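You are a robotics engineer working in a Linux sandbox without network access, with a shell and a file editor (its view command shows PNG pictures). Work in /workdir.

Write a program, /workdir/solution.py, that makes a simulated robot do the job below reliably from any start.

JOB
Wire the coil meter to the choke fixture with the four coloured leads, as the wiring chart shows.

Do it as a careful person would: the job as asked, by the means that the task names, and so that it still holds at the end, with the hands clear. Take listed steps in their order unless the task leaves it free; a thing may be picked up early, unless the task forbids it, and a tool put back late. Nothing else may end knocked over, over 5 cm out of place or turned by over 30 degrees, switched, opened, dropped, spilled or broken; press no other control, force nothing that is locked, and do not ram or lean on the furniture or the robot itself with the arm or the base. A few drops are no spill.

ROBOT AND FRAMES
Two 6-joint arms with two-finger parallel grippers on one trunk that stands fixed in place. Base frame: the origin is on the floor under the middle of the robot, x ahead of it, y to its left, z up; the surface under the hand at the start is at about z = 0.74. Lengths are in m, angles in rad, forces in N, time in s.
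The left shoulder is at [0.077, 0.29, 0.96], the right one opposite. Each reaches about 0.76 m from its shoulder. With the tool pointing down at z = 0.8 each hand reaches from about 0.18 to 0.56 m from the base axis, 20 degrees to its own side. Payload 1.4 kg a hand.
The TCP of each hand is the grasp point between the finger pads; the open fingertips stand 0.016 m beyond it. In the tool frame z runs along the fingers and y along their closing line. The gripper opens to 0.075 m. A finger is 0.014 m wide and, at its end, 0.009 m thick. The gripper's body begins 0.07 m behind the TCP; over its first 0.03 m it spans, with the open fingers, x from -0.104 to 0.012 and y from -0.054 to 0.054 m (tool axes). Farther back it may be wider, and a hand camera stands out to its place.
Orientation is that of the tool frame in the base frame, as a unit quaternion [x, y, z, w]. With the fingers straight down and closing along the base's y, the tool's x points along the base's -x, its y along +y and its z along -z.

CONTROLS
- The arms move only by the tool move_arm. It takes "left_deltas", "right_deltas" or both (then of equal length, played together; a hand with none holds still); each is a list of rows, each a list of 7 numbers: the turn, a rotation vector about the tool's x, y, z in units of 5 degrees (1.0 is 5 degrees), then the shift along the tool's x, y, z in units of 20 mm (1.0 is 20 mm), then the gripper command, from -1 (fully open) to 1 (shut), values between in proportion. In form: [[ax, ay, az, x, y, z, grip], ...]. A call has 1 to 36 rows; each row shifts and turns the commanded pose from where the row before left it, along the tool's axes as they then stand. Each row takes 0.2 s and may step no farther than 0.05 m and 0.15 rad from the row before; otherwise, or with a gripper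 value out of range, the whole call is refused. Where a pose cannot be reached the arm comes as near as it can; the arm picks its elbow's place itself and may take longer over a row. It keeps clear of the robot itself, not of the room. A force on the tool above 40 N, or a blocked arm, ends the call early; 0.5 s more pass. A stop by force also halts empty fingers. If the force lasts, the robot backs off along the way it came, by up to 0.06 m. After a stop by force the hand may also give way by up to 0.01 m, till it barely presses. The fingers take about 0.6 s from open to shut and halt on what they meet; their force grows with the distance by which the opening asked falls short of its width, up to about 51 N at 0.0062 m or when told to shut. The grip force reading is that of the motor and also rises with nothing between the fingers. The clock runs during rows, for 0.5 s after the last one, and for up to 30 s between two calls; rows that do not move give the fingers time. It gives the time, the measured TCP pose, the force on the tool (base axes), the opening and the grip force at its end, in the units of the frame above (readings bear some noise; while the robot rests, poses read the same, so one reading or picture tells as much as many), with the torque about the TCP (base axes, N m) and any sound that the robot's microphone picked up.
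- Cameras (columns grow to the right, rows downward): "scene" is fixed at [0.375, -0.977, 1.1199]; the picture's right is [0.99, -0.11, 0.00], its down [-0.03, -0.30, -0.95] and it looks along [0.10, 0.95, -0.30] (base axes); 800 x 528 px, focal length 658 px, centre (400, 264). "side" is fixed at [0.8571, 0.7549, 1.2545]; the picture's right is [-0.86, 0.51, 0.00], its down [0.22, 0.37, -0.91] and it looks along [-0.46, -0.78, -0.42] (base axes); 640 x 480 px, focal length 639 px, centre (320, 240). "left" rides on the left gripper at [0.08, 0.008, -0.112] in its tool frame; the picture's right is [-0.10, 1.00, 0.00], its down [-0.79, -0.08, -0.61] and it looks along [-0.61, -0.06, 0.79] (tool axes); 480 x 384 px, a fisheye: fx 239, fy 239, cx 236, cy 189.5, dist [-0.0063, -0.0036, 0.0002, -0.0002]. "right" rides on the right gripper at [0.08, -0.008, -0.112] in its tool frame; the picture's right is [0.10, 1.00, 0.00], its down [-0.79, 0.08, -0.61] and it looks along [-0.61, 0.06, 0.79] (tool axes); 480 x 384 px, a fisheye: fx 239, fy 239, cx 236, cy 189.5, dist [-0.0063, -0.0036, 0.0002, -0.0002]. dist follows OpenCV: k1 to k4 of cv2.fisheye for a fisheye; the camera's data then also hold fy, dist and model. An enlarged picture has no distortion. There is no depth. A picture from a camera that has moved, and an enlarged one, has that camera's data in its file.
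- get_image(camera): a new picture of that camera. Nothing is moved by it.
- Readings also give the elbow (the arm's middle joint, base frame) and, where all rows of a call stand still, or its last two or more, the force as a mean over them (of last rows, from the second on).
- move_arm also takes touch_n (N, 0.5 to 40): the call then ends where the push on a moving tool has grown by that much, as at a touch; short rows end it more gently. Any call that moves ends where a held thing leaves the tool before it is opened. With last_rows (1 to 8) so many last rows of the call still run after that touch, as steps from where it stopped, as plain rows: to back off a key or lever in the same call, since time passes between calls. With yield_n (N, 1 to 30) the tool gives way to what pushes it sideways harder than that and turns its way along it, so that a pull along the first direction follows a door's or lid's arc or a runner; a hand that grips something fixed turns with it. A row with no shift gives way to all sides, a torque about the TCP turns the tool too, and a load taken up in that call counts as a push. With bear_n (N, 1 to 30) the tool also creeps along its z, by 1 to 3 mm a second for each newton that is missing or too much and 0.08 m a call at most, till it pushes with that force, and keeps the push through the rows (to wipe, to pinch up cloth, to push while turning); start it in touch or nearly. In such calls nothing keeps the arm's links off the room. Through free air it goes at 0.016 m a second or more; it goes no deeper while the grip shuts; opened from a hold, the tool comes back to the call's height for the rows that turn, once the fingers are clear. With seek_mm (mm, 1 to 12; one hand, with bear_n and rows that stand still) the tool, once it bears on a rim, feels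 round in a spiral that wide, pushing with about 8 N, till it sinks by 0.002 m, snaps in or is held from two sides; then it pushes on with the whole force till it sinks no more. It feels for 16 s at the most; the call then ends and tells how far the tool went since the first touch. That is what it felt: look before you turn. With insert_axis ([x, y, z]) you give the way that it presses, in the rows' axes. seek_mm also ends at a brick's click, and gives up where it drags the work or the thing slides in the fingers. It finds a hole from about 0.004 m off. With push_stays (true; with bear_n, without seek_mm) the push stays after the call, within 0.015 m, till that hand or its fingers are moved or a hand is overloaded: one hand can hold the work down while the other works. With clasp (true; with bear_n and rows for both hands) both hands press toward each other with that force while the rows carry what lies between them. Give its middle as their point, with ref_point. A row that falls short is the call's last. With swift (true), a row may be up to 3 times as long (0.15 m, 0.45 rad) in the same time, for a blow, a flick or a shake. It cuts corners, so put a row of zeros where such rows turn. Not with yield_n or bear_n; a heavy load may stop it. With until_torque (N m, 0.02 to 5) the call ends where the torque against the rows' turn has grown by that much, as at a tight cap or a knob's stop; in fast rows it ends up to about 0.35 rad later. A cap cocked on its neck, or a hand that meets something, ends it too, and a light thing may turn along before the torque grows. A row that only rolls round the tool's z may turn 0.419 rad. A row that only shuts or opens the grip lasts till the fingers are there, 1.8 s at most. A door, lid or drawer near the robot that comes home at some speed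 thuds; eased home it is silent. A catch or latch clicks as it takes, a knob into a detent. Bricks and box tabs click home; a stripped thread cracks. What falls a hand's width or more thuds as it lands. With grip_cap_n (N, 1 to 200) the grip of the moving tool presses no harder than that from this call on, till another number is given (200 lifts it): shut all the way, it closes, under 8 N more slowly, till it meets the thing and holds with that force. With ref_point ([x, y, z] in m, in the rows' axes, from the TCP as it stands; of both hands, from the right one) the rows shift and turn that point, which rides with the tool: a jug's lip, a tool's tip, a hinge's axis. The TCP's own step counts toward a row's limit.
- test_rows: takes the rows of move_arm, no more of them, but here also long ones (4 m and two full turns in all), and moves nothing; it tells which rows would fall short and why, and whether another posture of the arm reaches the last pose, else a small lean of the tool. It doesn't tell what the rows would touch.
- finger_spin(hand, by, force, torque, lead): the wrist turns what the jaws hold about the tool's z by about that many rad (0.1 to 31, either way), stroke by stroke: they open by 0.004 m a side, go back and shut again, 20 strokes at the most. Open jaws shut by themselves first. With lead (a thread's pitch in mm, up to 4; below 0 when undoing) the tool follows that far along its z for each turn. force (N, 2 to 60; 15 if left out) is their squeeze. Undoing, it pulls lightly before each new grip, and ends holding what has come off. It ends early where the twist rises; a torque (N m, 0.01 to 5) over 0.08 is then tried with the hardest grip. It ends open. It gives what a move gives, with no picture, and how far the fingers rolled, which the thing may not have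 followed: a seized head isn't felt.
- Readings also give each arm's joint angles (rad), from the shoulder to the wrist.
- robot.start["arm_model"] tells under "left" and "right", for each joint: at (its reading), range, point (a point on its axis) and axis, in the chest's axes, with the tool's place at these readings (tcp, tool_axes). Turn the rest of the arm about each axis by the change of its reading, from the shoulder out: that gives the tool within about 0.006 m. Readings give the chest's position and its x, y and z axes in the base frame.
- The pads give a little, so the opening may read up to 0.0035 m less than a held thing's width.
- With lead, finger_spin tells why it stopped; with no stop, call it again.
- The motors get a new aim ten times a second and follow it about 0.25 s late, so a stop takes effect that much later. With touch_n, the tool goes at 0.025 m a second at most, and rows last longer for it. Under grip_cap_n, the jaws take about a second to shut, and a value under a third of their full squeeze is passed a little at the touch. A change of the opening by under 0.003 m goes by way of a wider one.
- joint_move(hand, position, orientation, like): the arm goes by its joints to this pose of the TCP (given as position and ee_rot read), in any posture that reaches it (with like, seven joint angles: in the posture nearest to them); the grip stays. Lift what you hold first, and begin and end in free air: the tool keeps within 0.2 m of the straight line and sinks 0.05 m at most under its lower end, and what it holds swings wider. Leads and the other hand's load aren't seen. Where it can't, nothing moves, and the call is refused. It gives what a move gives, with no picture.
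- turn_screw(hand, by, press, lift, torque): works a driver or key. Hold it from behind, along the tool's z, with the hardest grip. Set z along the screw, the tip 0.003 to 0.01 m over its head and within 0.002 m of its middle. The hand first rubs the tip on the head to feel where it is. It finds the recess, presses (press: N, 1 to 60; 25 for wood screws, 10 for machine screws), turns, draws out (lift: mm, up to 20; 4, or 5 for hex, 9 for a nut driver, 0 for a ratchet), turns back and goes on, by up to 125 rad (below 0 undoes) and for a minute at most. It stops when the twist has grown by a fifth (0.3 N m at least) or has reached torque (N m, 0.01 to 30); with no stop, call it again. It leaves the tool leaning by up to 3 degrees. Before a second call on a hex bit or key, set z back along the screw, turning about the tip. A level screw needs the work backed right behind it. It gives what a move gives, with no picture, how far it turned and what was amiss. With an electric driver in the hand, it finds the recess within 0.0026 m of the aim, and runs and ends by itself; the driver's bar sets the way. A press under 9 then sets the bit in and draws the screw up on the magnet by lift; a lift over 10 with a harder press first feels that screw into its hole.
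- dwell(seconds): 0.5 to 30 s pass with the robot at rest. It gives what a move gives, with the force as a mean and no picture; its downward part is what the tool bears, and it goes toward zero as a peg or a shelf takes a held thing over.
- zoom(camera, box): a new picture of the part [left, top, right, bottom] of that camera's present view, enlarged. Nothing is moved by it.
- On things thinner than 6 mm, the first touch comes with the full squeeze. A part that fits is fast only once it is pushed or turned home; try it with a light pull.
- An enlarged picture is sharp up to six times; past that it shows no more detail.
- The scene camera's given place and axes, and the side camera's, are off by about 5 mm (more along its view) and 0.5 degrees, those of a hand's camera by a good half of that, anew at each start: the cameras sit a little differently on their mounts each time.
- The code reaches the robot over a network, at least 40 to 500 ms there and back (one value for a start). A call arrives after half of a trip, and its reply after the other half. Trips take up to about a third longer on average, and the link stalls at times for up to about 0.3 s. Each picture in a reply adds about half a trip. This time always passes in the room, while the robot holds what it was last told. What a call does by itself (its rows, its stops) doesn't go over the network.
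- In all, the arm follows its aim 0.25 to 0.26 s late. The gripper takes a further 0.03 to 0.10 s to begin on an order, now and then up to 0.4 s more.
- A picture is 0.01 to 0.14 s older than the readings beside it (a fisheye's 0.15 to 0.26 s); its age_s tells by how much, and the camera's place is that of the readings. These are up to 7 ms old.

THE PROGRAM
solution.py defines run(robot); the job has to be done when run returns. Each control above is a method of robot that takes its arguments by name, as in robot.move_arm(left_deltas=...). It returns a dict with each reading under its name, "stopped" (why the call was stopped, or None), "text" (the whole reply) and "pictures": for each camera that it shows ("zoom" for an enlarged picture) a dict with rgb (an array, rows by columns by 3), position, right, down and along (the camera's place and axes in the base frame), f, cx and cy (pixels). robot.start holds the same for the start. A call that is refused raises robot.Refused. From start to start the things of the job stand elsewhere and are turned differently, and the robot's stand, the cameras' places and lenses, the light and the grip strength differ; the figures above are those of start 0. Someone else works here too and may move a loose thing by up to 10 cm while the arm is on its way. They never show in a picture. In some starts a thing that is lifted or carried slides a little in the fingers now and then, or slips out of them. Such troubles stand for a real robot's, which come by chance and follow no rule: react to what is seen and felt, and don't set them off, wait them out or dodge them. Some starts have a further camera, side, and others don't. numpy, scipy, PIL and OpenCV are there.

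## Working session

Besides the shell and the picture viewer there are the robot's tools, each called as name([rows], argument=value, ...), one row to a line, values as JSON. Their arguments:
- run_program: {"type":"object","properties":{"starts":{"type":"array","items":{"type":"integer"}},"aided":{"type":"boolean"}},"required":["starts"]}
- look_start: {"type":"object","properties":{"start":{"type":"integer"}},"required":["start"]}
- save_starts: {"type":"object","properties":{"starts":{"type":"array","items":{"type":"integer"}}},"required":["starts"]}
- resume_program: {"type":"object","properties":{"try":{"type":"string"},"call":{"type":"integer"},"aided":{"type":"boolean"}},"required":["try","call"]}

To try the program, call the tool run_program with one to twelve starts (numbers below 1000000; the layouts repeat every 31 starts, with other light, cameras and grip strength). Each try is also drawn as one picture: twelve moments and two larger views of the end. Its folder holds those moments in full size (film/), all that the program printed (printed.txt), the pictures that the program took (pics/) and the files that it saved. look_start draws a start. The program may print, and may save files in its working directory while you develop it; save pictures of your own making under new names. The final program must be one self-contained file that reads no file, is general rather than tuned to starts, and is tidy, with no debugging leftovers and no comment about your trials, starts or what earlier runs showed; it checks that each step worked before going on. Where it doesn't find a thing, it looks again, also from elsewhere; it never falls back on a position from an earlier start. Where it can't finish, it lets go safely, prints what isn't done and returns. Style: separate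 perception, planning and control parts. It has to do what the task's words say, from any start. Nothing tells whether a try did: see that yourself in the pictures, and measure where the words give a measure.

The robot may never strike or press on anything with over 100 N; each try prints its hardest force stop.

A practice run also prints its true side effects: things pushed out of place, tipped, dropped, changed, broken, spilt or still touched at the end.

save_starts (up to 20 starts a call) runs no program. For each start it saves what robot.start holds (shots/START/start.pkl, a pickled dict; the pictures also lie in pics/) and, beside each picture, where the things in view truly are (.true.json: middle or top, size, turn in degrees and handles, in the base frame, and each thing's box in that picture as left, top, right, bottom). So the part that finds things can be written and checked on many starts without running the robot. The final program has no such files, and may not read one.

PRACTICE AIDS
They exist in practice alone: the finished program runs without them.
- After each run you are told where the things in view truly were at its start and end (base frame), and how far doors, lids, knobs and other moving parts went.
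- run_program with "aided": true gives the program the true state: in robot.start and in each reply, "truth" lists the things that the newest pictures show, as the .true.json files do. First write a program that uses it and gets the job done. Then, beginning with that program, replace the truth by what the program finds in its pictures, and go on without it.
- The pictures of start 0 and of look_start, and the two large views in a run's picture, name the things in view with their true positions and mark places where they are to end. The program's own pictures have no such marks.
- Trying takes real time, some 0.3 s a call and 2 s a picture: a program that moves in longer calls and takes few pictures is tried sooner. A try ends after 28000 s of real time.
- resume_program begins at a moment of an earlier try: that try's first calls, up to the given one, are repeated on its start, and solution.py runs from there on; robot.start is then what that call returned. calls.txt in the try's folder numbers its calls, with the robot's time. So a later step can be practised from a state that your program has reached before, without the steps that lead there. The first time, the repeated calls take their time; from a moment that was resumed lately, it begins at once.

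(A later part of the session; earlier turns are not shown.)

```bash
cd /workdir; ls runs | tail -20; wc -l src/*.py; cat runs/013_start2/log.txt | cut -c1-220 | head -150
```

```text
003_start0
004_start0
004_start2
004_start21
005_start10
005_start2
005_start27
006_start2
007_start2
008_start2
009_start2
010_start2
011_start2
012_start1
012_start2
013_start1
013_start10
013_start18
013_start2
   95 src/p00_head.py
   63 src/p05_chain.py
  145 src/p10_view.py
  231 src/p20_panels.py
  212 src/p30_plugs.py
   83 src/p40_chart.py
   64 src/p45_estimate.py
  147 src/p50_room.py
  120 src/p55_grips.py
  147 src/p60_hand.py
  408 src/p70_job.py
   52 src/p90_dev.py
 1767 total
#1 0s camera left [80.7 8.4 -111.1] [81.1 7.8 -110.5]
#3 0s observe left meter True 344 [0.0 -0.0 -0.0 -0.3 -1.9 -0.2] 0.091 [0.093 -0.148 0.277 -0.505 0.171 -0.032] [0.405 0.174 0.095]
#4 0s camera right [80.2 -7.8 -111.8] [78.7 -7.8 -110.6]
#6 0s observe right fixture True 348 [0.1 0.0 -0.1 1.5 -5.4 0.6] 0.758 [0.4 -0.6 0.6 -1.4 0.9 -0.1] [0.365 -0.069 0.015]
#6 0s go_to_see left [0.365 -0.069 0.774] [0.318 -0.047 0.879]
#7 9s play right 15 [0.227 -0.501 0.989] lag [-0.6 -10.7 5.9 -2.3 -6.8 -4.1] F (0.100 -0.700 1.300) w 0.075 
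#8 12s play left 10 [0.319 -0.048 0.881] lag [2.1 3.9 7.8 -7.7 2.8 2.0] F (-0.200 0.100 0.500) w 0.075 
#9 12s observe left fixture False 352 [-0.3 0.5 -0.6 5.4 -1.3 2.1] 5.4 [0.0 1.0 -1.0 0.2 0.4 -4.9] [0.364 -0.072 0.006]
#9 12s go_to_see left [0.408 0.169 0.788] [0.357 0.178 0.893]
#10 16s play left 10 [0.357 0.178 0.892] lag [-5.2 1.1 6.3 -4.8 -4.7 1.8] F (-0.200 -0.300 -0.200) w 0.075 
#11 16s observe left meter False 352 [-0.2 -0.2 -0.1 -1.9 -2.2 -5.1] 0.967 [-0.0 1.0 -0.9 -0.0 0.2 -5.2] [0.409 0.167 0.009]
#11 16s go_to_see left [0.305 0.432 0.740] [0.248 0.418 0.945]
#12 20s play left 11 [0.248 0.416 0.943] lag [-9.1 -6.9 -5.4 5.9 -5.5 -9.8] F (-0.100 -0.800 0.100) w 0.075 
#13 20s noticed yellow (([0.298 0.500 0.746] -165.0) ([0.310 0.458 0.746] -165.0))
#13 20s noticed blue (([0.256 0.334 0.746] 180.0) ([0.253 0.376 0.746] 180.0))
#13 20s go_to_see right [0.409 0.167 0.788] [0.362 0.144 0.893]
#14 23s play left 9 [0.226 0.499 0.991] lag [-4.9 4.4 -7.0 4.3 2.1 1.8] F (1.200 0.900 1.400) w 0.075 
#15 29s play right 24 [0.361 0.144 0.898] lag [3.2 7.4 2.3 -4.1 3.9 -1.6] F (0.200 -0.100 0.700) w 0.075 
#16 29s observe right meter False 352 [0.4 0.4 -1.2 4.3 -7.4 5.4] 5.8 [0.5 1.1 -1.3 -0.7 0.8 0.2] [0.408 0.171 0.014]
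#16 29s go_to_see right [0.367 -0.067 0.774] [0.318 -0.083 0.879]
#17 32s play right 11 [0.318 -0.082 0.880] lag [-4.3 7.1 6.0 -8.2 -3.0 -2.5] F (-1.500 0.400 1.000) w 0.075 
#18 32s observe right fixture False 352 [-0.5 0.7 -0.0 7.5 -3.5 7.4] 3.4 [0.601 1.005 -1.052 -1.159 0.729 0.248] [0.369 -0.065 0.007]
#18 32s go_to_see right [0.305 -0.328 0.740] [0.246 -0.325 0.945]
#19 36s play right 11 [0.246 -0.324 0.943] lag [-7.2 -4.7 2.4 2.7 -4.6 -3.6] F (0.300 1.200 0.400) w 0.075 
#20 36s noticed red (([0.253 -0.140 0.746] 172.5) ([0.252 -0.184 0.746] 172.5))
#20 36s noticed green (([0.332 -0.416 0.746] 165.0) ([0.341 -0.372 0.746] 165.0))
#20 36s wiring {'red': ['A', '2'], 'yellow': ['B', '1'], 'blue': ['D', '4'], 'green': ['E', '5']}
#20 36s go_to_see right [0.347 -0.420 0.746] [0.343 -0.419 0.845]
#21 40s play right 8 [0.344 -0.421 0.846] lag [-2.6 7.3 -6.8 1.6 -5.2 -3.0] F (0.200 0.400 0.400) w 0.075 
#22 40s noticed red (([0.267 -0.192 0.746] 172.5))
#22 40s noticed green (([0.340 -0.375 0.746] 165.0) ([0.331 -0.418 0.746] 165.0))
#23 40s track green 0.988 [-1.001 -0.724 0.036] [0.339 -0.376 0.747] 167.8 0.139
#23 40s track green 0.977 [-0.826 -0.621 0.033] [0.330 -0.418 0.747] 168.0 0.125
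#23 40s PICK green fixture (right [0.339 -0.376 0.746] (-0.559 False) None) (([0.345 -0.374 0.746] -103.0 90) ([0.335 -0.417 0.746] -103.0 90))
#24 45s play right 10 [0.359 -0.380 0.797] lag [3.5 5.8 -8.1 5.4 5.3 -1.6] F (-1.900 0.200 0.700) w 0.030 
#25 45s track green 0.965 [-1.0 3.9 -0.1] [0.338 -0.372 0.746] 168.6 -0.395
#25 45s take False 0.341 3.6 40.2 1.290 [0.338 -0.372 0.746]
#26 47s play right 4 [0.360 -0.377 0.774] lag [4.9 9.6 -4.1 0.0 6.4 -3.4] F (0.100 -0.400 0.000) w 0.030 
#27 47s track green 0.953 [-0.029 0.242 0.056] [0.338 -0.372 0.747] 168.7 0.215
#27 47s take False 0.620 0.746 16.5 0.307 [0.338 -0.372 0.746]
#28 49s play right 5 [0.359 -0.377 0.758] lag [4.8 9.0 -2.3 -12.1 1.8 3.6] F (-1.800 0.000 1.800) w 0.030 
#29 49s track green 0.802 [0.264 -0.017 -0.081] [0.338 -0.372 0.747] 169.0 -0.309
#29 49s take True 0.147 0.953 0.000 0.377 [0.338 -0.372 0.747]
#30 50s play right 1 [0.359 -0.378 0.757] lag [5.1 5.8 2.7 -15.5 -3.7 -0.0] F (-1.000 -0.700 2.0) w 0.011 
#31 55s play right 22 [0.358 -0.138 0.849] lag [1.2 7.9 0.2 -9.9 3.2 -5.0] F (0.300 0.400 -0.200) w 0.011 
#32 55s observe right fixture False 352 [0.8 0.3 -0.1 4.9 -5.8 7.8] 5.0 [0.555 0.845 -0.835 -1.289 0.491 0.508] [0.367 -0.064 -0.004]
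#32 55s held 0.777 True 0.667 [-11.7 0.7 -3.2] [0.7 -52.9 0.3]
#33 58s play right 4 [0.357 -0.140 0.877] lag [5.3 -2.9 -8.9 0.7 3.8 -0.6] F (1.700 1.000 -2.4) w 0.011 
#34 63s play right 21 [0.370 -0.226 0.767] lag [3.1 15.8 -7.5 5.4 -6.1 6.4] F (0.800 0.300 -0.200) w 0.011 
#35 65s play right 4 [0.368 -0.226 0.760] lag [0.5 20.6 -4.1 -14.1 -4.2 5.7] F (-1.400 -0.600 2.6) w 0.011 
#36 66s play right 1 [0.367 -0.227 0.761] lag [1.8 22.1 -6.5 -13.6 -6.2 4.3] F (1.100 0.200 2.8) w 0.024 
#37 68s play right 5 [0.365 -0.228 0.787] lag [-0.2 -2.7 -8.6 11.8 -5.2 4.0] F (0.800 0.300 0.600) w 0.024 
#37 68s go_to_see right [0.360 -0.226 0.746] [0.357 -0.227 0.845]
#38 70s play right 10 [0.358 -0.226 0.846] lag [3.1 -6.1 -2.1 0.4 3.1 -4.5] F (1.300 -0.600 -0.100) w 0.024 
#39 70s noticed red (([0.253 -0.181 0.746] 180.0) ([0.257 -0.138 0.746] 180.0))
#39 70s noticed green (([0.353 -0.203 0.746] 105.0) ([0.359 -0.435 0.746] -120.0))
#40 70s track green 1.000 [-1.023 -0.618 0.012] [0.352 -0.203 0.747] 107.4 0.046
#41 70s track green 1.000 [-0.276 1.013 0.051] [0.359 -0.434 0.747] -120.1 0.196
#41 70s PICK green fixture (right [0.352 -0.203 0.746] (-0.559 False) None) (([0.349 -0.217 0.747] 16.0 90) ([0.354 -0.427 0.747] 149.0 90))
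#42 76s play right 16 [0.359 -0.225 0.799] lag [-0.0 9.2 -9.6 7.4 -4.9 5.0] F (-0.600 -0.400 -0.200) w 0.030 
#43 76s track green 0.907 [-2.1 -0.1 -0.0] [0.350 -0.203 0.746] 107.0 -0.099
#43 76s take False 1.294 2.6 42.2 0.749 [0.350 -0.203 0.746]
#44 78s play right 4 [0.355 -0.224 0.772] lag [-0.4 5.1 -3.9 -1.4 -4.2 -1.0] F (-0.700 0.200 0.700) w 0.030 
#45 78s track green 0.872 [-0.124 0.588 -0.177] [0.349 -0.203 0.746] 107.2 -0.675
#45 78s take False 0.017 0.756 15.0 0.655 [0.349 -0.203 0.746]
#46 80s play right 4 [0.358 -0.224 0.756] lag [4.8 4.9 -4.0 -4.2 -1.7 -0.2] F (-1.000 -0.400 1.700) w 0.030 
#47 81s play right 3 [0.358 -0.224 0.756] lag [2.7 17.6 0.7 -14.9 1.8 -1.5] F (0.000 -0.700 2.8) w 0.030 
#48 81s track green 0.919 [-0.610 -0.562 0.264] [0.349 -0.203 0.745] 108.4 1.007
#48 81s take True 0.161 1.970 0.000 1.235 [0.349 -0.203 0.745]
#49 83s play right 1 [0.355 -0.223 0.756] lag [4.1 17.1 -4.4 -17.3 5.6 -1.5] F (0.000 -0.900 2.1) w 0.011 
#50 90s play right 30 [0.357 -0.138 0.850] lag [5.9 6.6 2.9 -16.0 8.5 -4.3] F (0.400 -0.600 1.000) w 0.011 
#51 90s observe right fixture False 351 [0.4 0.2 -0.2 3.3 -4.7 4.8] 1.585 [0.5 0.8 -0.7 -1.4 0.5 0.6] [0.367 -0.064 -0.007]
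#51 90s held 0.775 True 0.482 [0.8 0.7 9.2] [-0.5 3.1 0.0]
#51 90s stand green fixture tip [-0.6 1.1 30.2] lean [-3.5 -0.2] (([0.363 -0.141 0.838] 38.0 1) ([0.346 -0.417 0.747] -32.0 90))
#52 92s play right 4 [0.353 -0.139 0.831] lag [6.4 10.4 0.7 -17.2 10.6 -3.0] F (0.000 -1.100 0.700) w 0.011 
#53 92s observe right fixture False 346 [0.6 0.2 0.1 0.1 -4.5 2.4] 0.817 [0.5 0.8 -0.8 -1.4 0.5 0.5] [0.367 -0.064 -0.008]
#53 92s held 0.833 True 0.722 [2.7 -0.5 -7.0] [0.1 10.6 -0.0]
#54 95s play right 4 [0.353 -0.139 0.860] lag [2.3 -5.4 -7.3 1.9 3.3 -3.2] F (0.800 0.200 -0.400) w 0.011 
#55 100s play right 22 [0.371 -0.226 0.767] lag [2.0 12.0 -2.5 1.3 -6.7 -0.9] F (0.700 -0.900 0.600) w 0.011 
#56 101s play right 4 [0.368 -0.227 0.760] lag [2.3 23.6 -9.0 -9.1 -7.4 -6.1] F (-1.300 -1.300 3.2) w 0.011 
#57 102s play right 1 [0.367 -0.227 0.761] lag [3.7 17.2 -2.2 -19.4 -3.7 -0.9] F (-0.200 -0.300 3.0) w 0.024 
#58 104s play right 5 [0.364 -0.227 0.789] lag [2.4 2.5 -12.1 11.7 -4.3 -3.0] F (0.300 -0.100 -0.900) w 0.024 
#58 104s go_to_see right [0.360 -0.226 0.746] [0.357 -0.227 0.845]
#59 107s play right 10 [0.360 -0.226 0.846] lag [3.4 -5.9 2.7 -4.1 3.0 -4.5] F (1.600 -0.300 -0.600) w 0.024 
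#60 107s noticed red (([0.255 -0.138 0.746] 180.0) ([0.252 -0.180 0.746] 180.0))
#60 107s noticed green (([0.338 -0.198 0.746] 127.5) ([0.365 -0.423 0.746] -120.0))
#61 107s track green 0.965 [-0.425 0.050 0.305] [0.337 -0.198 0.747] 128.4 1.166
#62 107s track green 1.000 [-0.750 0.773 0.015] [0.365 -0.423 0.747] -123.2 0.059
#62 107s PICK green fixture (right [0.337 -0.198 0.746] (-0.559 False) None) (([0.336 -0.211 0.750] 19.0 70) ([0.361 -0.417 0.747] 145.0 90))
#63 112s play right 14 [0.351 -0.216 0.798] lag [-2.0 6.5 -4.5 4.2 -8.1 7.2] F (-0.900 0.100 -0.100) w 0.030 
#64 112s track green 0.826 [-2.2 -0.2 -0.1] [0.335 -0.199 0.746] 118.8 -0.360
#64 112s take False 1.079 5.6 41.1 10.0 [0.335 -0.199 0.746]
#65 115s play right 6 [0.345 -0.218 0.774] lag [-1.8 1.3 3.2 -8.0 -8.3 7.7] F (0.700 0.600 1.000) w 0.030 
#66 115s track green 0.930 [-4.2 -3.6 -0.1] [0.331 -0.202 0.746] 115.5 -0.453
#66 115s take False 1.338 6.6 16.7 3.3 [0.331 -0.202 0.746]
#67 116s play right 4 [0.339 -0.221 0.772] lag [-2.1 -1.3 -3.4 0.1 -4.0 2.0] F (0.500 -1.300 -0.800) w 0.030 
#68 116s track green 0.907 [-0.019 -0.082 -0.122] [0.331 -0.202 0.746] 115.4 -0.466
#68 116s take False 1.344 0.505 14.6 0.337 [0.331 -0.202 0.746]
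#69 118s play right 5 [0.341 -0.222 0.757] lag [0.9 7.1 -8.2 -2.2 6.1 -2.1] F (-0.700 0.000 2.0) w 0.030 
#70 118s track green 0.965 [1.220 -0.756 0.320] [0.332 -0.203 0.746] 114.4 1.223
#70 118s take True 0.481 0.212 0.000 0.927 [0.332 -0.203 0.746]
#71 120s play right 1 [0.340 -0.223 0.757] lag [1.9 6.8 -6.4 -7.7 4.6 1.4] F (-1.300 0.500 1.000) w 0.010 
#72 126s play right 28 [0.355 -0.138 0.849] lag [-1.1 7.2 4.1 -20.1 -0.9 -5.4] F (0.200 0.000 -0.100) w 0.010 
#73 126s observe right fixture False 352 [0.4 0.3 -0.3 2.4 -4.4 2.3] 0.829 [0.5 0.8 -0.7 -1.4 0.5 0.6] [0.367 -0.064 -0.009]
#73 126s held 0.720 False 0.818 [0.2 0.2 1.4] [0.797 0.774 -0.002]
#73 126s stand green fixture tip [-0.1 0.6 37.9] lean [-0.395 -0.349] (([0.360 -0.141 0.839] 95.0 7) ([0.354 -0.400 0.747] -26.0 90))
#74 129s play right 4 [0.354 -0.139 0.824] lag [-0.3 8.9 1.8 -17.1 -4.9 -2.5] F (-0.500 0.000 0.600) w 0.010 
#75 129s observe right fixture False 344 [-0.2 0.8 0.3 1.2 -4.1 3.7] 1.222 [0.6 0.7 -0.7 -1.5 0.5 0.6] [0.367 -0.065 -0.010]
#75 129s held 0.837 False 0.864 [0.240 0.007 0.138] [0.083 0.918 0.000]
#75 129s stand green fixture tip [-1.4 0.9 13.0] lean [0.128 0.021] (([0.359 -0.141 0.813] 96.0 7) ([0.354 -0.399 0.747] -26.0 90))
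#76 131s play right 3 [0.354 -0.140 0.813] lag [-4.2 4.3 -3.9 -4.5 -5.7 -0.7] F (-0.100 -0.800 -1.600) w 0.010 
#77 131s observe right fixture False 324 [0.1 0.0 0.1 -0.4 -3.3 1.3] 0.296 [0.6 0.7 -0.7 -1.5 0.5 0.5] [0.367 -0.065 -0.011]
#77 131s held 0.832 False 0.795 [0.253 0.060 0.093] [-1.5 1.0 0.0]
#77 131s stand green fixture tip [-1.6 -1.5 2.1] lean [0.159 -0.037] (([0.359 -0.143 0.802] 96.0 7) ([0.353 -0.397 0.747] -25.0 90))
#78 133s play right 2 [0.354 -0.138 0.813] lag [1.3 -5.4 -9.6 5.1 0.6 5.9] F (0.200 -1.200 -0.700) w 0.010 
#79 133s observe right fixture False 332 [0.5 -0.4 0.0 -1.1 -1.9 -2.5] 0.695 [0.6 0.7 -0.7 -1.5 0.5 0.5] [0.367 -0.064 -0.010]
#79 133s held 0.844 False 0.810 [0.214 -0.076 0.007] [0.205 0.817 0.000]
#79 133s stand green fixture tip [-1.1 -0.3 2.0] lean [-0.189 0.053] (([0.360 -0.142 0.802] 95.0 7) ([0.353 -0.397 0.747] -25.0 90))
#80 138s play right 19 [0.356 -0.139 0.803] lag [2.8 -3.2 -5.0 15.7 -6.2 5.9] F (-0.100 0.000 -0.600) w 0.010 
#81 138s observe right fixture False 276 [0.1 0.2 0.2 -2.1 -2.1 -0.9] 0.425 [0.6 0.7 -0.7 -1.5 0.5 0.5] [0.367 -0.065 -0.009]
#81 138s held 0.912 False 0.870 [0.178 -0.137 0.026] [0.838 0.680 -0.001]
#81 138s stand green fixture tip [1.4 -0.3 -7.7] lean [0.581 0.330] (([0.362 -0.142 0.793] 95.0 6) ([0.353 -0.396 0.747] -24.0 90))
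#82 141s play right 1 [0.355 -0.140 0.802] lag [3.2 0.9 -3.9 0.2 -5.3 5.2] F (0.100 -0.300 -0.100) w 0.026 
#82 141s home green fixture 4.0 [7.1 -1.3 1.8] (([0.362 -0.142 0.793] 95.0 6) ([0.353 -0.396 0.747] -24.0 90))
#83 144s play right 13 [0.363 -0.138 0.808] lag [-2.1 6.4 -7.5 4.0 -4.3 1.8] F (-0.400 -0.400 0.000) w 0.026 
#84 144s observe right fixture False 322 [-0.5 0.8 1.4 2.5 -5.5 -2.9] 5.4 [0.5 0.5 -0.6 -1.5 0.3 0.4] [0.367 -0.065 -0.003]
#84 144s gap green 1.000 3 0.884 [-0.1 0.1 6.3]
#84 144s home green fixture 6.3 [-2.0 0.9 -3.9] (([0.360 -0.142 0.793] 93.0 2) ([0.358 -0.397 0.747] -24.0 90))
#85 146s play right 2 [0.363 -0.138 0.805] lag [-3.7 4.6 -3.9 -4.3 -5.1 3.8] F (-1.100 -0.100 -0.500) w 0.026 
#86 146s observe right fixture False 327 [-0.4 0.6 0.9 1.5 -5.8 -2.1] 2.4 [0.5 0.4 -0.5 -1.4 0.2 0.4] [0.367 -0.065 -0.001]
#86 146s gap green 1.000 3 0.907 [-0.1 0.1 6.6]
#86 146s home green fixture 6.6 [-0.717 0.831 0.057] (([0.360 -0.142 0.793] 92.0 2) ([0.358 -0.397 0.747] -24.0 90))
#87 148s play right 1 [0.363 -0.138 0.805] lag [-0.8 6.2 -6.1 -1.0 -4.1 0.6] F (-1.000 0.100 0.600) w 0.011 
#88 153s play right 22 [0.363 -0.139 0.799] lag [1.0 6.9 -3.9 3.8 0.0 1.8] F (0.800 0.900 -0.300) w 0.011 (heard: snap)
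#89 154s play right 1 [0.363 -0.139 0.798] lag [1.1 7.4 -8.5 7.8 0.1 1.9] F (0.000 1.200 0.500) w 0.027 
#90 154s observe right fixture False 325 [-0.1 0.4 0.3 0.3 -4.5 0.2] 0.585 [0.5 0.4 -0.5 -1.5 0.2 0.3] [0.367 -0.066 -0.001]
#90 154s gap green 0.957 -2 0.919 [-0.089 -0.020 -1.121]
#91 156s play right 5 [0.327 -0.146 0.812] lag [5.4 -0.8 -4.1 8.4 5.2 7.8] F (-0.300 -0.500 -0.600) w 0.027 
#91 156s DONE green fixture -0.001 (([0.360 -0.142 0.786] 87.0 1) ([0.359 -0.397 0.747] -25.0 90))
#91 156s go_to_see right [0.373 -0.410 0.746] [0.370 -0.409 0.845]
#92 159s play right 14 [0.371 -0.411 0.848] lag [2.6 10.9 2.3 -5.4 -6.3 0.3] F (0.500 0.900 0.000) w 0.027 
#93 159s noticed green (([0.362 -0.410 0.746] -112.5))
#94 159s track green 1.000 [-0.296 0.834 0.182] [0.362 -0.409 0.747] -113.8 0.697
#94 159s PICK green meter (right [0.362 -0.409 0.746] (-0.559 False) None) (([0.360 -0.142 0.786] 87.0 1) ([0.359 -0.397 0.747] -25.0 90))
#95 164s play right 16 [0.369 -0.389 0.796] lag [6.5 8.5 -6.7 2.7 4.9 0.4] F (-1.500 -0.200 -0.300) w 0.030 
#96 164s track green 1.000 [0.0 3.4 -0.1] [0.362 -0.406 0.746] -113.7 -0.241
#96 164s take False 3.2 0.283 38.5 0.468 [0.362 -0.406 0.746]
#97 166s play right 4 [0.372 -0.385 0.773] lag [4.7 4.0 -0.9 -7.2 3.7 2.2] F (-0.900 0.600 0.200) w 0.030 
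#98 166s track green 0.977 [0.296 0.268 -0.127] [0.362 -0.405 0.746] -113.9 -0.483
#98 166s take False 0.540 0.410 15.5 0.193 [0.362 -0.405 0.746]
```

```bash
cd /workdir; cat src/p00_head.py src/p05_chain.py src/p10_view.py
```

```text
"""Wire the coil meter to the choke fixture with four leads, as the wiring chart shows."""
import copy
import functools
import itertools
from collections import namedtuple

import cv2
import numpy as np
from scipy.spatial.transform import Rotation

cv2.setNumThreads(1)

# ======================================================================
# Geometry
# ======================================================================

UP = np.array([0.0, 0.0, 1.0])


def unit(v):
    return v / (np.linalg.norm(v, axis=-1, keepdims=True) + 1e-12)


def rotation(vector):
    """Rotation matrix of a rotation vector."""
    return cv2.Rodrigues(np.asarray(vector, float))[0]


def rotation_vector(matrix):
    return Rotation.from_matrix(matrix).as_rotvec()


def nearest_rotation(matrix):
    u, _, vt = np.linalg.svd(np.asarray(matrix, float))
    return u @ vt


def turn_onto(a, b):
    """The smallest rotation that takes the direction a to the direction b."""
    axis = np.cross(a, b)
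    return rotation(unit(axis) * np.arctan2(np.linalg.norm(axis), np.dot(a, b)))


def angle_between(a, b):
    return float(np.arccos(np.clip(np.dot(unit(a), unit(b)), -1.0, 1.0)))


def heading(v):
    return float(np.arctan2(v[1], v[0]))


def bearing(angle):
    """The level unit vector with this heading."""
    return np.array([np.cos(angle), np.sin(angle), 0.0])


def wrap(angle):
    return (angle + np.pi) % (2 * np.pi) - np.pi


class Pose:
    """A rigid placement: position p and axes R (as columns)."""

    def __init__(self, p, R=None):
        self.p = np.array(p, float)
        self.R = np.eye(3) if R is None else np.array(R, float)

    def __matmul__(self, other):
        return Pose(self.apply(other.p), self.R @ other.R)

    def apply(self, points):
        return np.asarray(points) @ self.R.T + self.p

    def local(self, points):
        return (np.asarray(points) - self.p) @ self.R

    def inverse(self):
        return Pose(-self.p @ self.R, self.R.T)

    def shifted(self, shift):
        return Pose(self.p + shift, self.R)

    def turned(self, turn, about):
        return Pose(about + turn @ (self.p - about), turn @ self.R)

    def towards(self, other, share):
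        turn = rotation(share * rotation_vector(other.R @ self.R.T))
        return Pose(self.p + share * (other.p - self.p), turn @ self.R)

    def gap(self, other):
        """Distance and angle to another pose."""
        return (float(np.linalg.norm(other.p - self.p)),
                float(np.linalg.norm(rotation_vector(other.R @ self.R.T))))




# ======================================================================
# Geometry: the arm's joints
# ======================================================================

class Chain:
    """Kinematics of one arm: a swivel, three parallel hinges and two crossing wrist axes."""

    SQUARE = np.array([0, 0, np.pi / 2, 0, np.pi / 2, 0])

    def __init__(self, model, chest):
        used = [i for i, (low, high) in enumerate(model["range"]) if high > low]
        self.limits = np.array(model["range"], float)[used]
        self.zero = np.array(model["at"], float)[used]
        self.points = chest.apply(np.array(model["point"], float)[used])
        self.axes = unit(np.array(model["axis"], float)[used]) @ chest.R.T
        self.tool = chest @ Pose(model["tcp"], nearest_rotation(np.array(model["tool_axes"]).T))
        self.tool, self.points, self.axes = self.links(self.SQUARE)
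        self.zero = self.SQUARE
        self.points[:, 1] = self.points[0, 1]
        self.axes = np.round(self.axes)
        self.crossing = np.array([self.points[4, 0], self.points[0, 1], self.points[5, 2]])

    def links(self, q):
        """The tool's pose, and a point on each joint's axis with that axis."""
        moved, points, axes = Pose(np.zeros(3)), [], []
        for point, axis, angle in zip(self.points, self.axes, q - self.zero):
            points.append(moved.apply(point))
            axes.append(moved.R @ axis)
            moved = moved.turned(rotation(axes[-1] * angle), points[-1])
        return moved @ self.tool, np.array(points), np.array(axes)

    def pose(self, q):
        return self.links(q)[0]

    def jacobian(self, q, point):
        """How a point on the tool shifts, and how the tool turns, with each joint."""
        _, points, axes = self.links(q)
        return np.vstack([np.cross(axes, point - points).T, axes.T])

    def angles(self, pose):
        """Joint angles for a pose, elbow up; out of reach the elbow comes out straight."""
        def planar(v):
            return complex(v[2], v[0])

        swivel, shoulder, elbow, wrist = self.points[:4]
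        turn = pose.R @ self.tool.R.T
        crossing = pose.p + turn @ (self.crossing - self.tool.p)
        q1 = heading(crossing - swivel) * self.axes[0, 2]
        undo = rotation(-q1 * self.axes[0])
        hinge, sideways, roll = self.axes[3:]
        pointing, across = undo @ turn @ roll, (undo @ turn).T @ hinge
        q5 = np.arcsin(np.clip(pointing @ np.cross(sideways, roll), -1, 1))
        q6 = np.arctan2(np.cross(across, hinge) @ roll, across @ hinge)
        pitch = np.angle(planar(pointing) / planar(roll))
        reach = (planar(undo @ (crossing - swivel) + swivel - shoulder)
                 - np.exp(1j * pitch) * planar(self.crossing - wrist))
        upper, fore = planar(elbow - shoulder), planar(wrist - elbow)
        cosine = (abs(reach) ** 2 - abs(upper) ** 2 - abs(fore) ** 2) / (2 * abs(upper * fore))
        q3 = np.arccos(np.clip(cosine, -1, 1)) - np.angle(fore / upper)
        q2 = np.angle(reach / (upper + np.exp(1j * q3) * fore))
        return self.zero + [q1, q2, q3, wrap(pitch - q2 - q3), q5, q6]
# ======================================================================
# Perception: pictures
# ======================================================================

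class View:
    """A picture with its camera model; the camera's axes are right, down, along."""

    def __init__(self, data):
        axes = np.transpose([data["right"], data["down"], data["along"]])
        self.pose = Pose(data["position"], nearest_rotation(axes))
        self.f = float(data["f"])
        self.focal = np.array([self.f, data.get("fy", self.f)], float)
        self.centre = np.array([data["cx"], data["cy"]], float) - 0.5
        self.fisheye = np.array(data["dist"], float) if data.get("model") == "fisheye" else None
        self.rgb = np.asarray(data["rgb"], np.float32)
        self.green = np.ascontiguousarray(self.rgb[..., 1])
        self.size = np.array(self.rgb.shape[1::-1])

    def _stretch(self, angle):
        k, a = self.fisheye, angle * angle
        return 1 + a * (k[0] + a * (k[1] + a * (k[2] + a * k[3])))

    def project(self, points):
        q = self.pose.local(points)
        if self.fisheye is None:
            plane = q[..., :2] / np.maximum(q[..., 2:], 1e-4)
        else:
            radius = np.linalg.norm(q[..., :2], axis=-1, keepdims=True) + 1e-12
            angle = np.minimum(np.arctan2(radius, q[..., 2:]), 1.8)
            plane = q[..., :2] / radius * angle * self._stretch(angle)
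        return plane * self.focal + self.centre

    def rays(self, pixels):
        plane = (np.asarray(pixels, float) - self.centre) / self.focal
        if self.fisheye is None:
            q = np.concatenate([plane, np.ones_like(plane[..., :1])], -1)
        else:
            radius = np.linalg.norm(plane, axis=-1, keepdims=True) + 1e-12
            angle = radius
            for _ in range(4):
                angle = radius / self._stretch(angle)
            q = np.concatenate([plane / radius * np.sin(angle), np.cos(angle)], -1)
        return unit(q) @ self.pose.R.T

    def on_level(self, pixels, height):
        rays = self.rays(pixels)
        return self.pose.p + rays * (height - self.pose.p[2]) / np.minimum(rays[..., 2:], -0.02)

    def shows(self, pixels, margin=2):
        return np.all((pixels >= margin) & (pixels <= self.size - 1 - margin), axis=-1)

    def scale_at(self, point):
        """Pixels per metre at a point."""
        q = self.pose.local(point)
        return self.f / (np.linalg.norm(q) if self.fisheye is not None else max(q[2], 1e-3))


def sample(image, pixels):
    """Values of an image at a two-dimensional array of pixel positions."""
    pixels = np.asarray(pixels, np.float32)
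    return cv2.remap(image, pixels[..., 0], pixels[..., 1], cv2.INTER_LINEAR,
                     borderMode=cv2.BORDER_REPLICATE)


class Plan:
    """A view redrawn as a map of one level: columns run along x, rows along y."""

    def __init__(self, view, height, cell):
        grid = np.stack(np.meshgrid(*[np.linspace(0, n - 1, 25) for n in view.size]), axis=-1)
        reach = 1.25 * (view.pose.p[2] - height)
        seen = np.clip(view.on_level(grid, height), view.pose.p - reach, view.pose.p + reach)
        xs, ys = (np.arange(seen[..., k].min(), seen[..., k].max() + cell, cell) for k in (0, 1))
        self.cell = cell
        self.points = np.stack([*np.meshgrid(xs, ys), np.full((len(ys), len(xs)), height)], -1)
        self.pixels = view.project(self.points)
        self.valid = view.shows(self.pixels)

    def of(self, image):
        return sample(image, self.pixels)


def peaks(score, apart, least):
    """Cells of the local maxima of a score, best first."""
    size = 2 * int(apart) + 1
    cells = np.argwhere((score >= cv2.dilate(score, np.ones((size, size)))) & (score > least))
    return sorted(map(tuple, cells), key=lambda cell: -score[cell])


def edge_normals(view, points, tangents, rising):
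    """Where modelled edges lie in a view, and their normals there towards the rising side."""
    pixels = view.project(points)
    normals = unit(view.project(points + 1e-4 * tangents) - pixels)[:, ::-1] * [1, -1]
    side = np.sum((view.project(points + 1e-4 * rising) - pixels) * normals, axis=1)
    return pixels, normals * np.where(side < 0, -1, 1)[:, None]


def find_edges(image, pixels, normals, reach):
    """The clearest rise in value along each normal: its offset and its height."""
    offsets = np.arange(-reach - 2, reach + 2.01, 0.5)
    profile = sample(image, pixels[:, None] + offsets[None, :, None] * normals[:, None])
    rise = cv2.GaussianBlur(profile[:, 2:] - profile[:, :-2], (7, 1), 1.3)
    offsets = offsets[1:-1]
    favour = np.exp(-0.5 * (offsets / (reach + 1.0)) ** 2)
    best = np.argmax((rise * favour)[:, 2:-2], axis=1) + 2
    rows = np.arange(len(best))
    for _ in range(2):
        best = np.clip(best + np.argmax([rise[rows, best + k] for k in (-1, 0, 1)], axis=0) - 1,
                       1, len(offsets) - 2)
    before, peak, after = (rise[rows, best + k] for k in (-1, 0, 1))
    fine = np.clip(0.5 * (after - before) / np.maximum(2 * peak - before - after, 1e-6), -1, 1)
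    is_peak = (peak >= before) & (peak >= after)
    return offsets[best] + 0.5 * fine, np.where(is_peak, np.maximum(peak, 0), 0)


Fit = namedtuple("Fit", "pose met doubt")


def fit_outline(view, image, outline, guess, spread, reaches, least_rise):
    """Move a modelled thing until its outline lies on the picture's edges.

    outline(pose) gives points, their tangents, the directions in which the image's value
    rises, and weights. spread is the doubt in the guess: three shifts and
    three turns along the thing's own axes. The result tells which points met an edge, and
    the covariance that is left.
    """
    pose, stiffness = guess, 1 / np.asarray(spread) ** 2
    for reach in reaches:
        points, tangents, rising, weights = outline(pose)
        pixels, normals = edge_normals(view, points, tangents, rising)
        offsets, rise = find_edges(image, pixels, normals, reach)
        trust = weights * view.shows(pixels) * np.clip(rise / least_rise - 0.5, 0, 1)

        moves = [np.tile(axis, (len(points), 1)) for axis in pose.R.T]
        moves += [np.cross(axis, points - pose.p) for axis in pose.R.T]
        slopes = np.stack([np.sum((view.project(points + 1e-5 * m) - pixels) * normals, axis=1)
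                           for m in moves], axis=1) / 1e-5
        drift = np.r_[(pose.p - guess.p) @ pose.R, rotation_vector(pose.R @ guess.R.T) @ pose.R]
        left = offsets
        for tolerance in reach * np.array([1.0, 0.6, 0.4, 0.3]) + 0.15:
            w = trust / (1 + (left / tolerance) ** 2) ** 2 / max(tolerance, 0.7) ** 2
            doubt = np.linalg.inv((slopes.T * w) @ slopes + np.diag(stiffness))
            step = doubt @ (slopes.T @ (w * offsets) - stiffness * drift)
            left = offsets - slopes @ step
        pose = pose @ Pose(step[:3], rotation(step[3:]))
    return Fit(pose, (trust > 0.3 * weights) & (weights > 0) & (np.abs(left) < 1.2), doubt)
```

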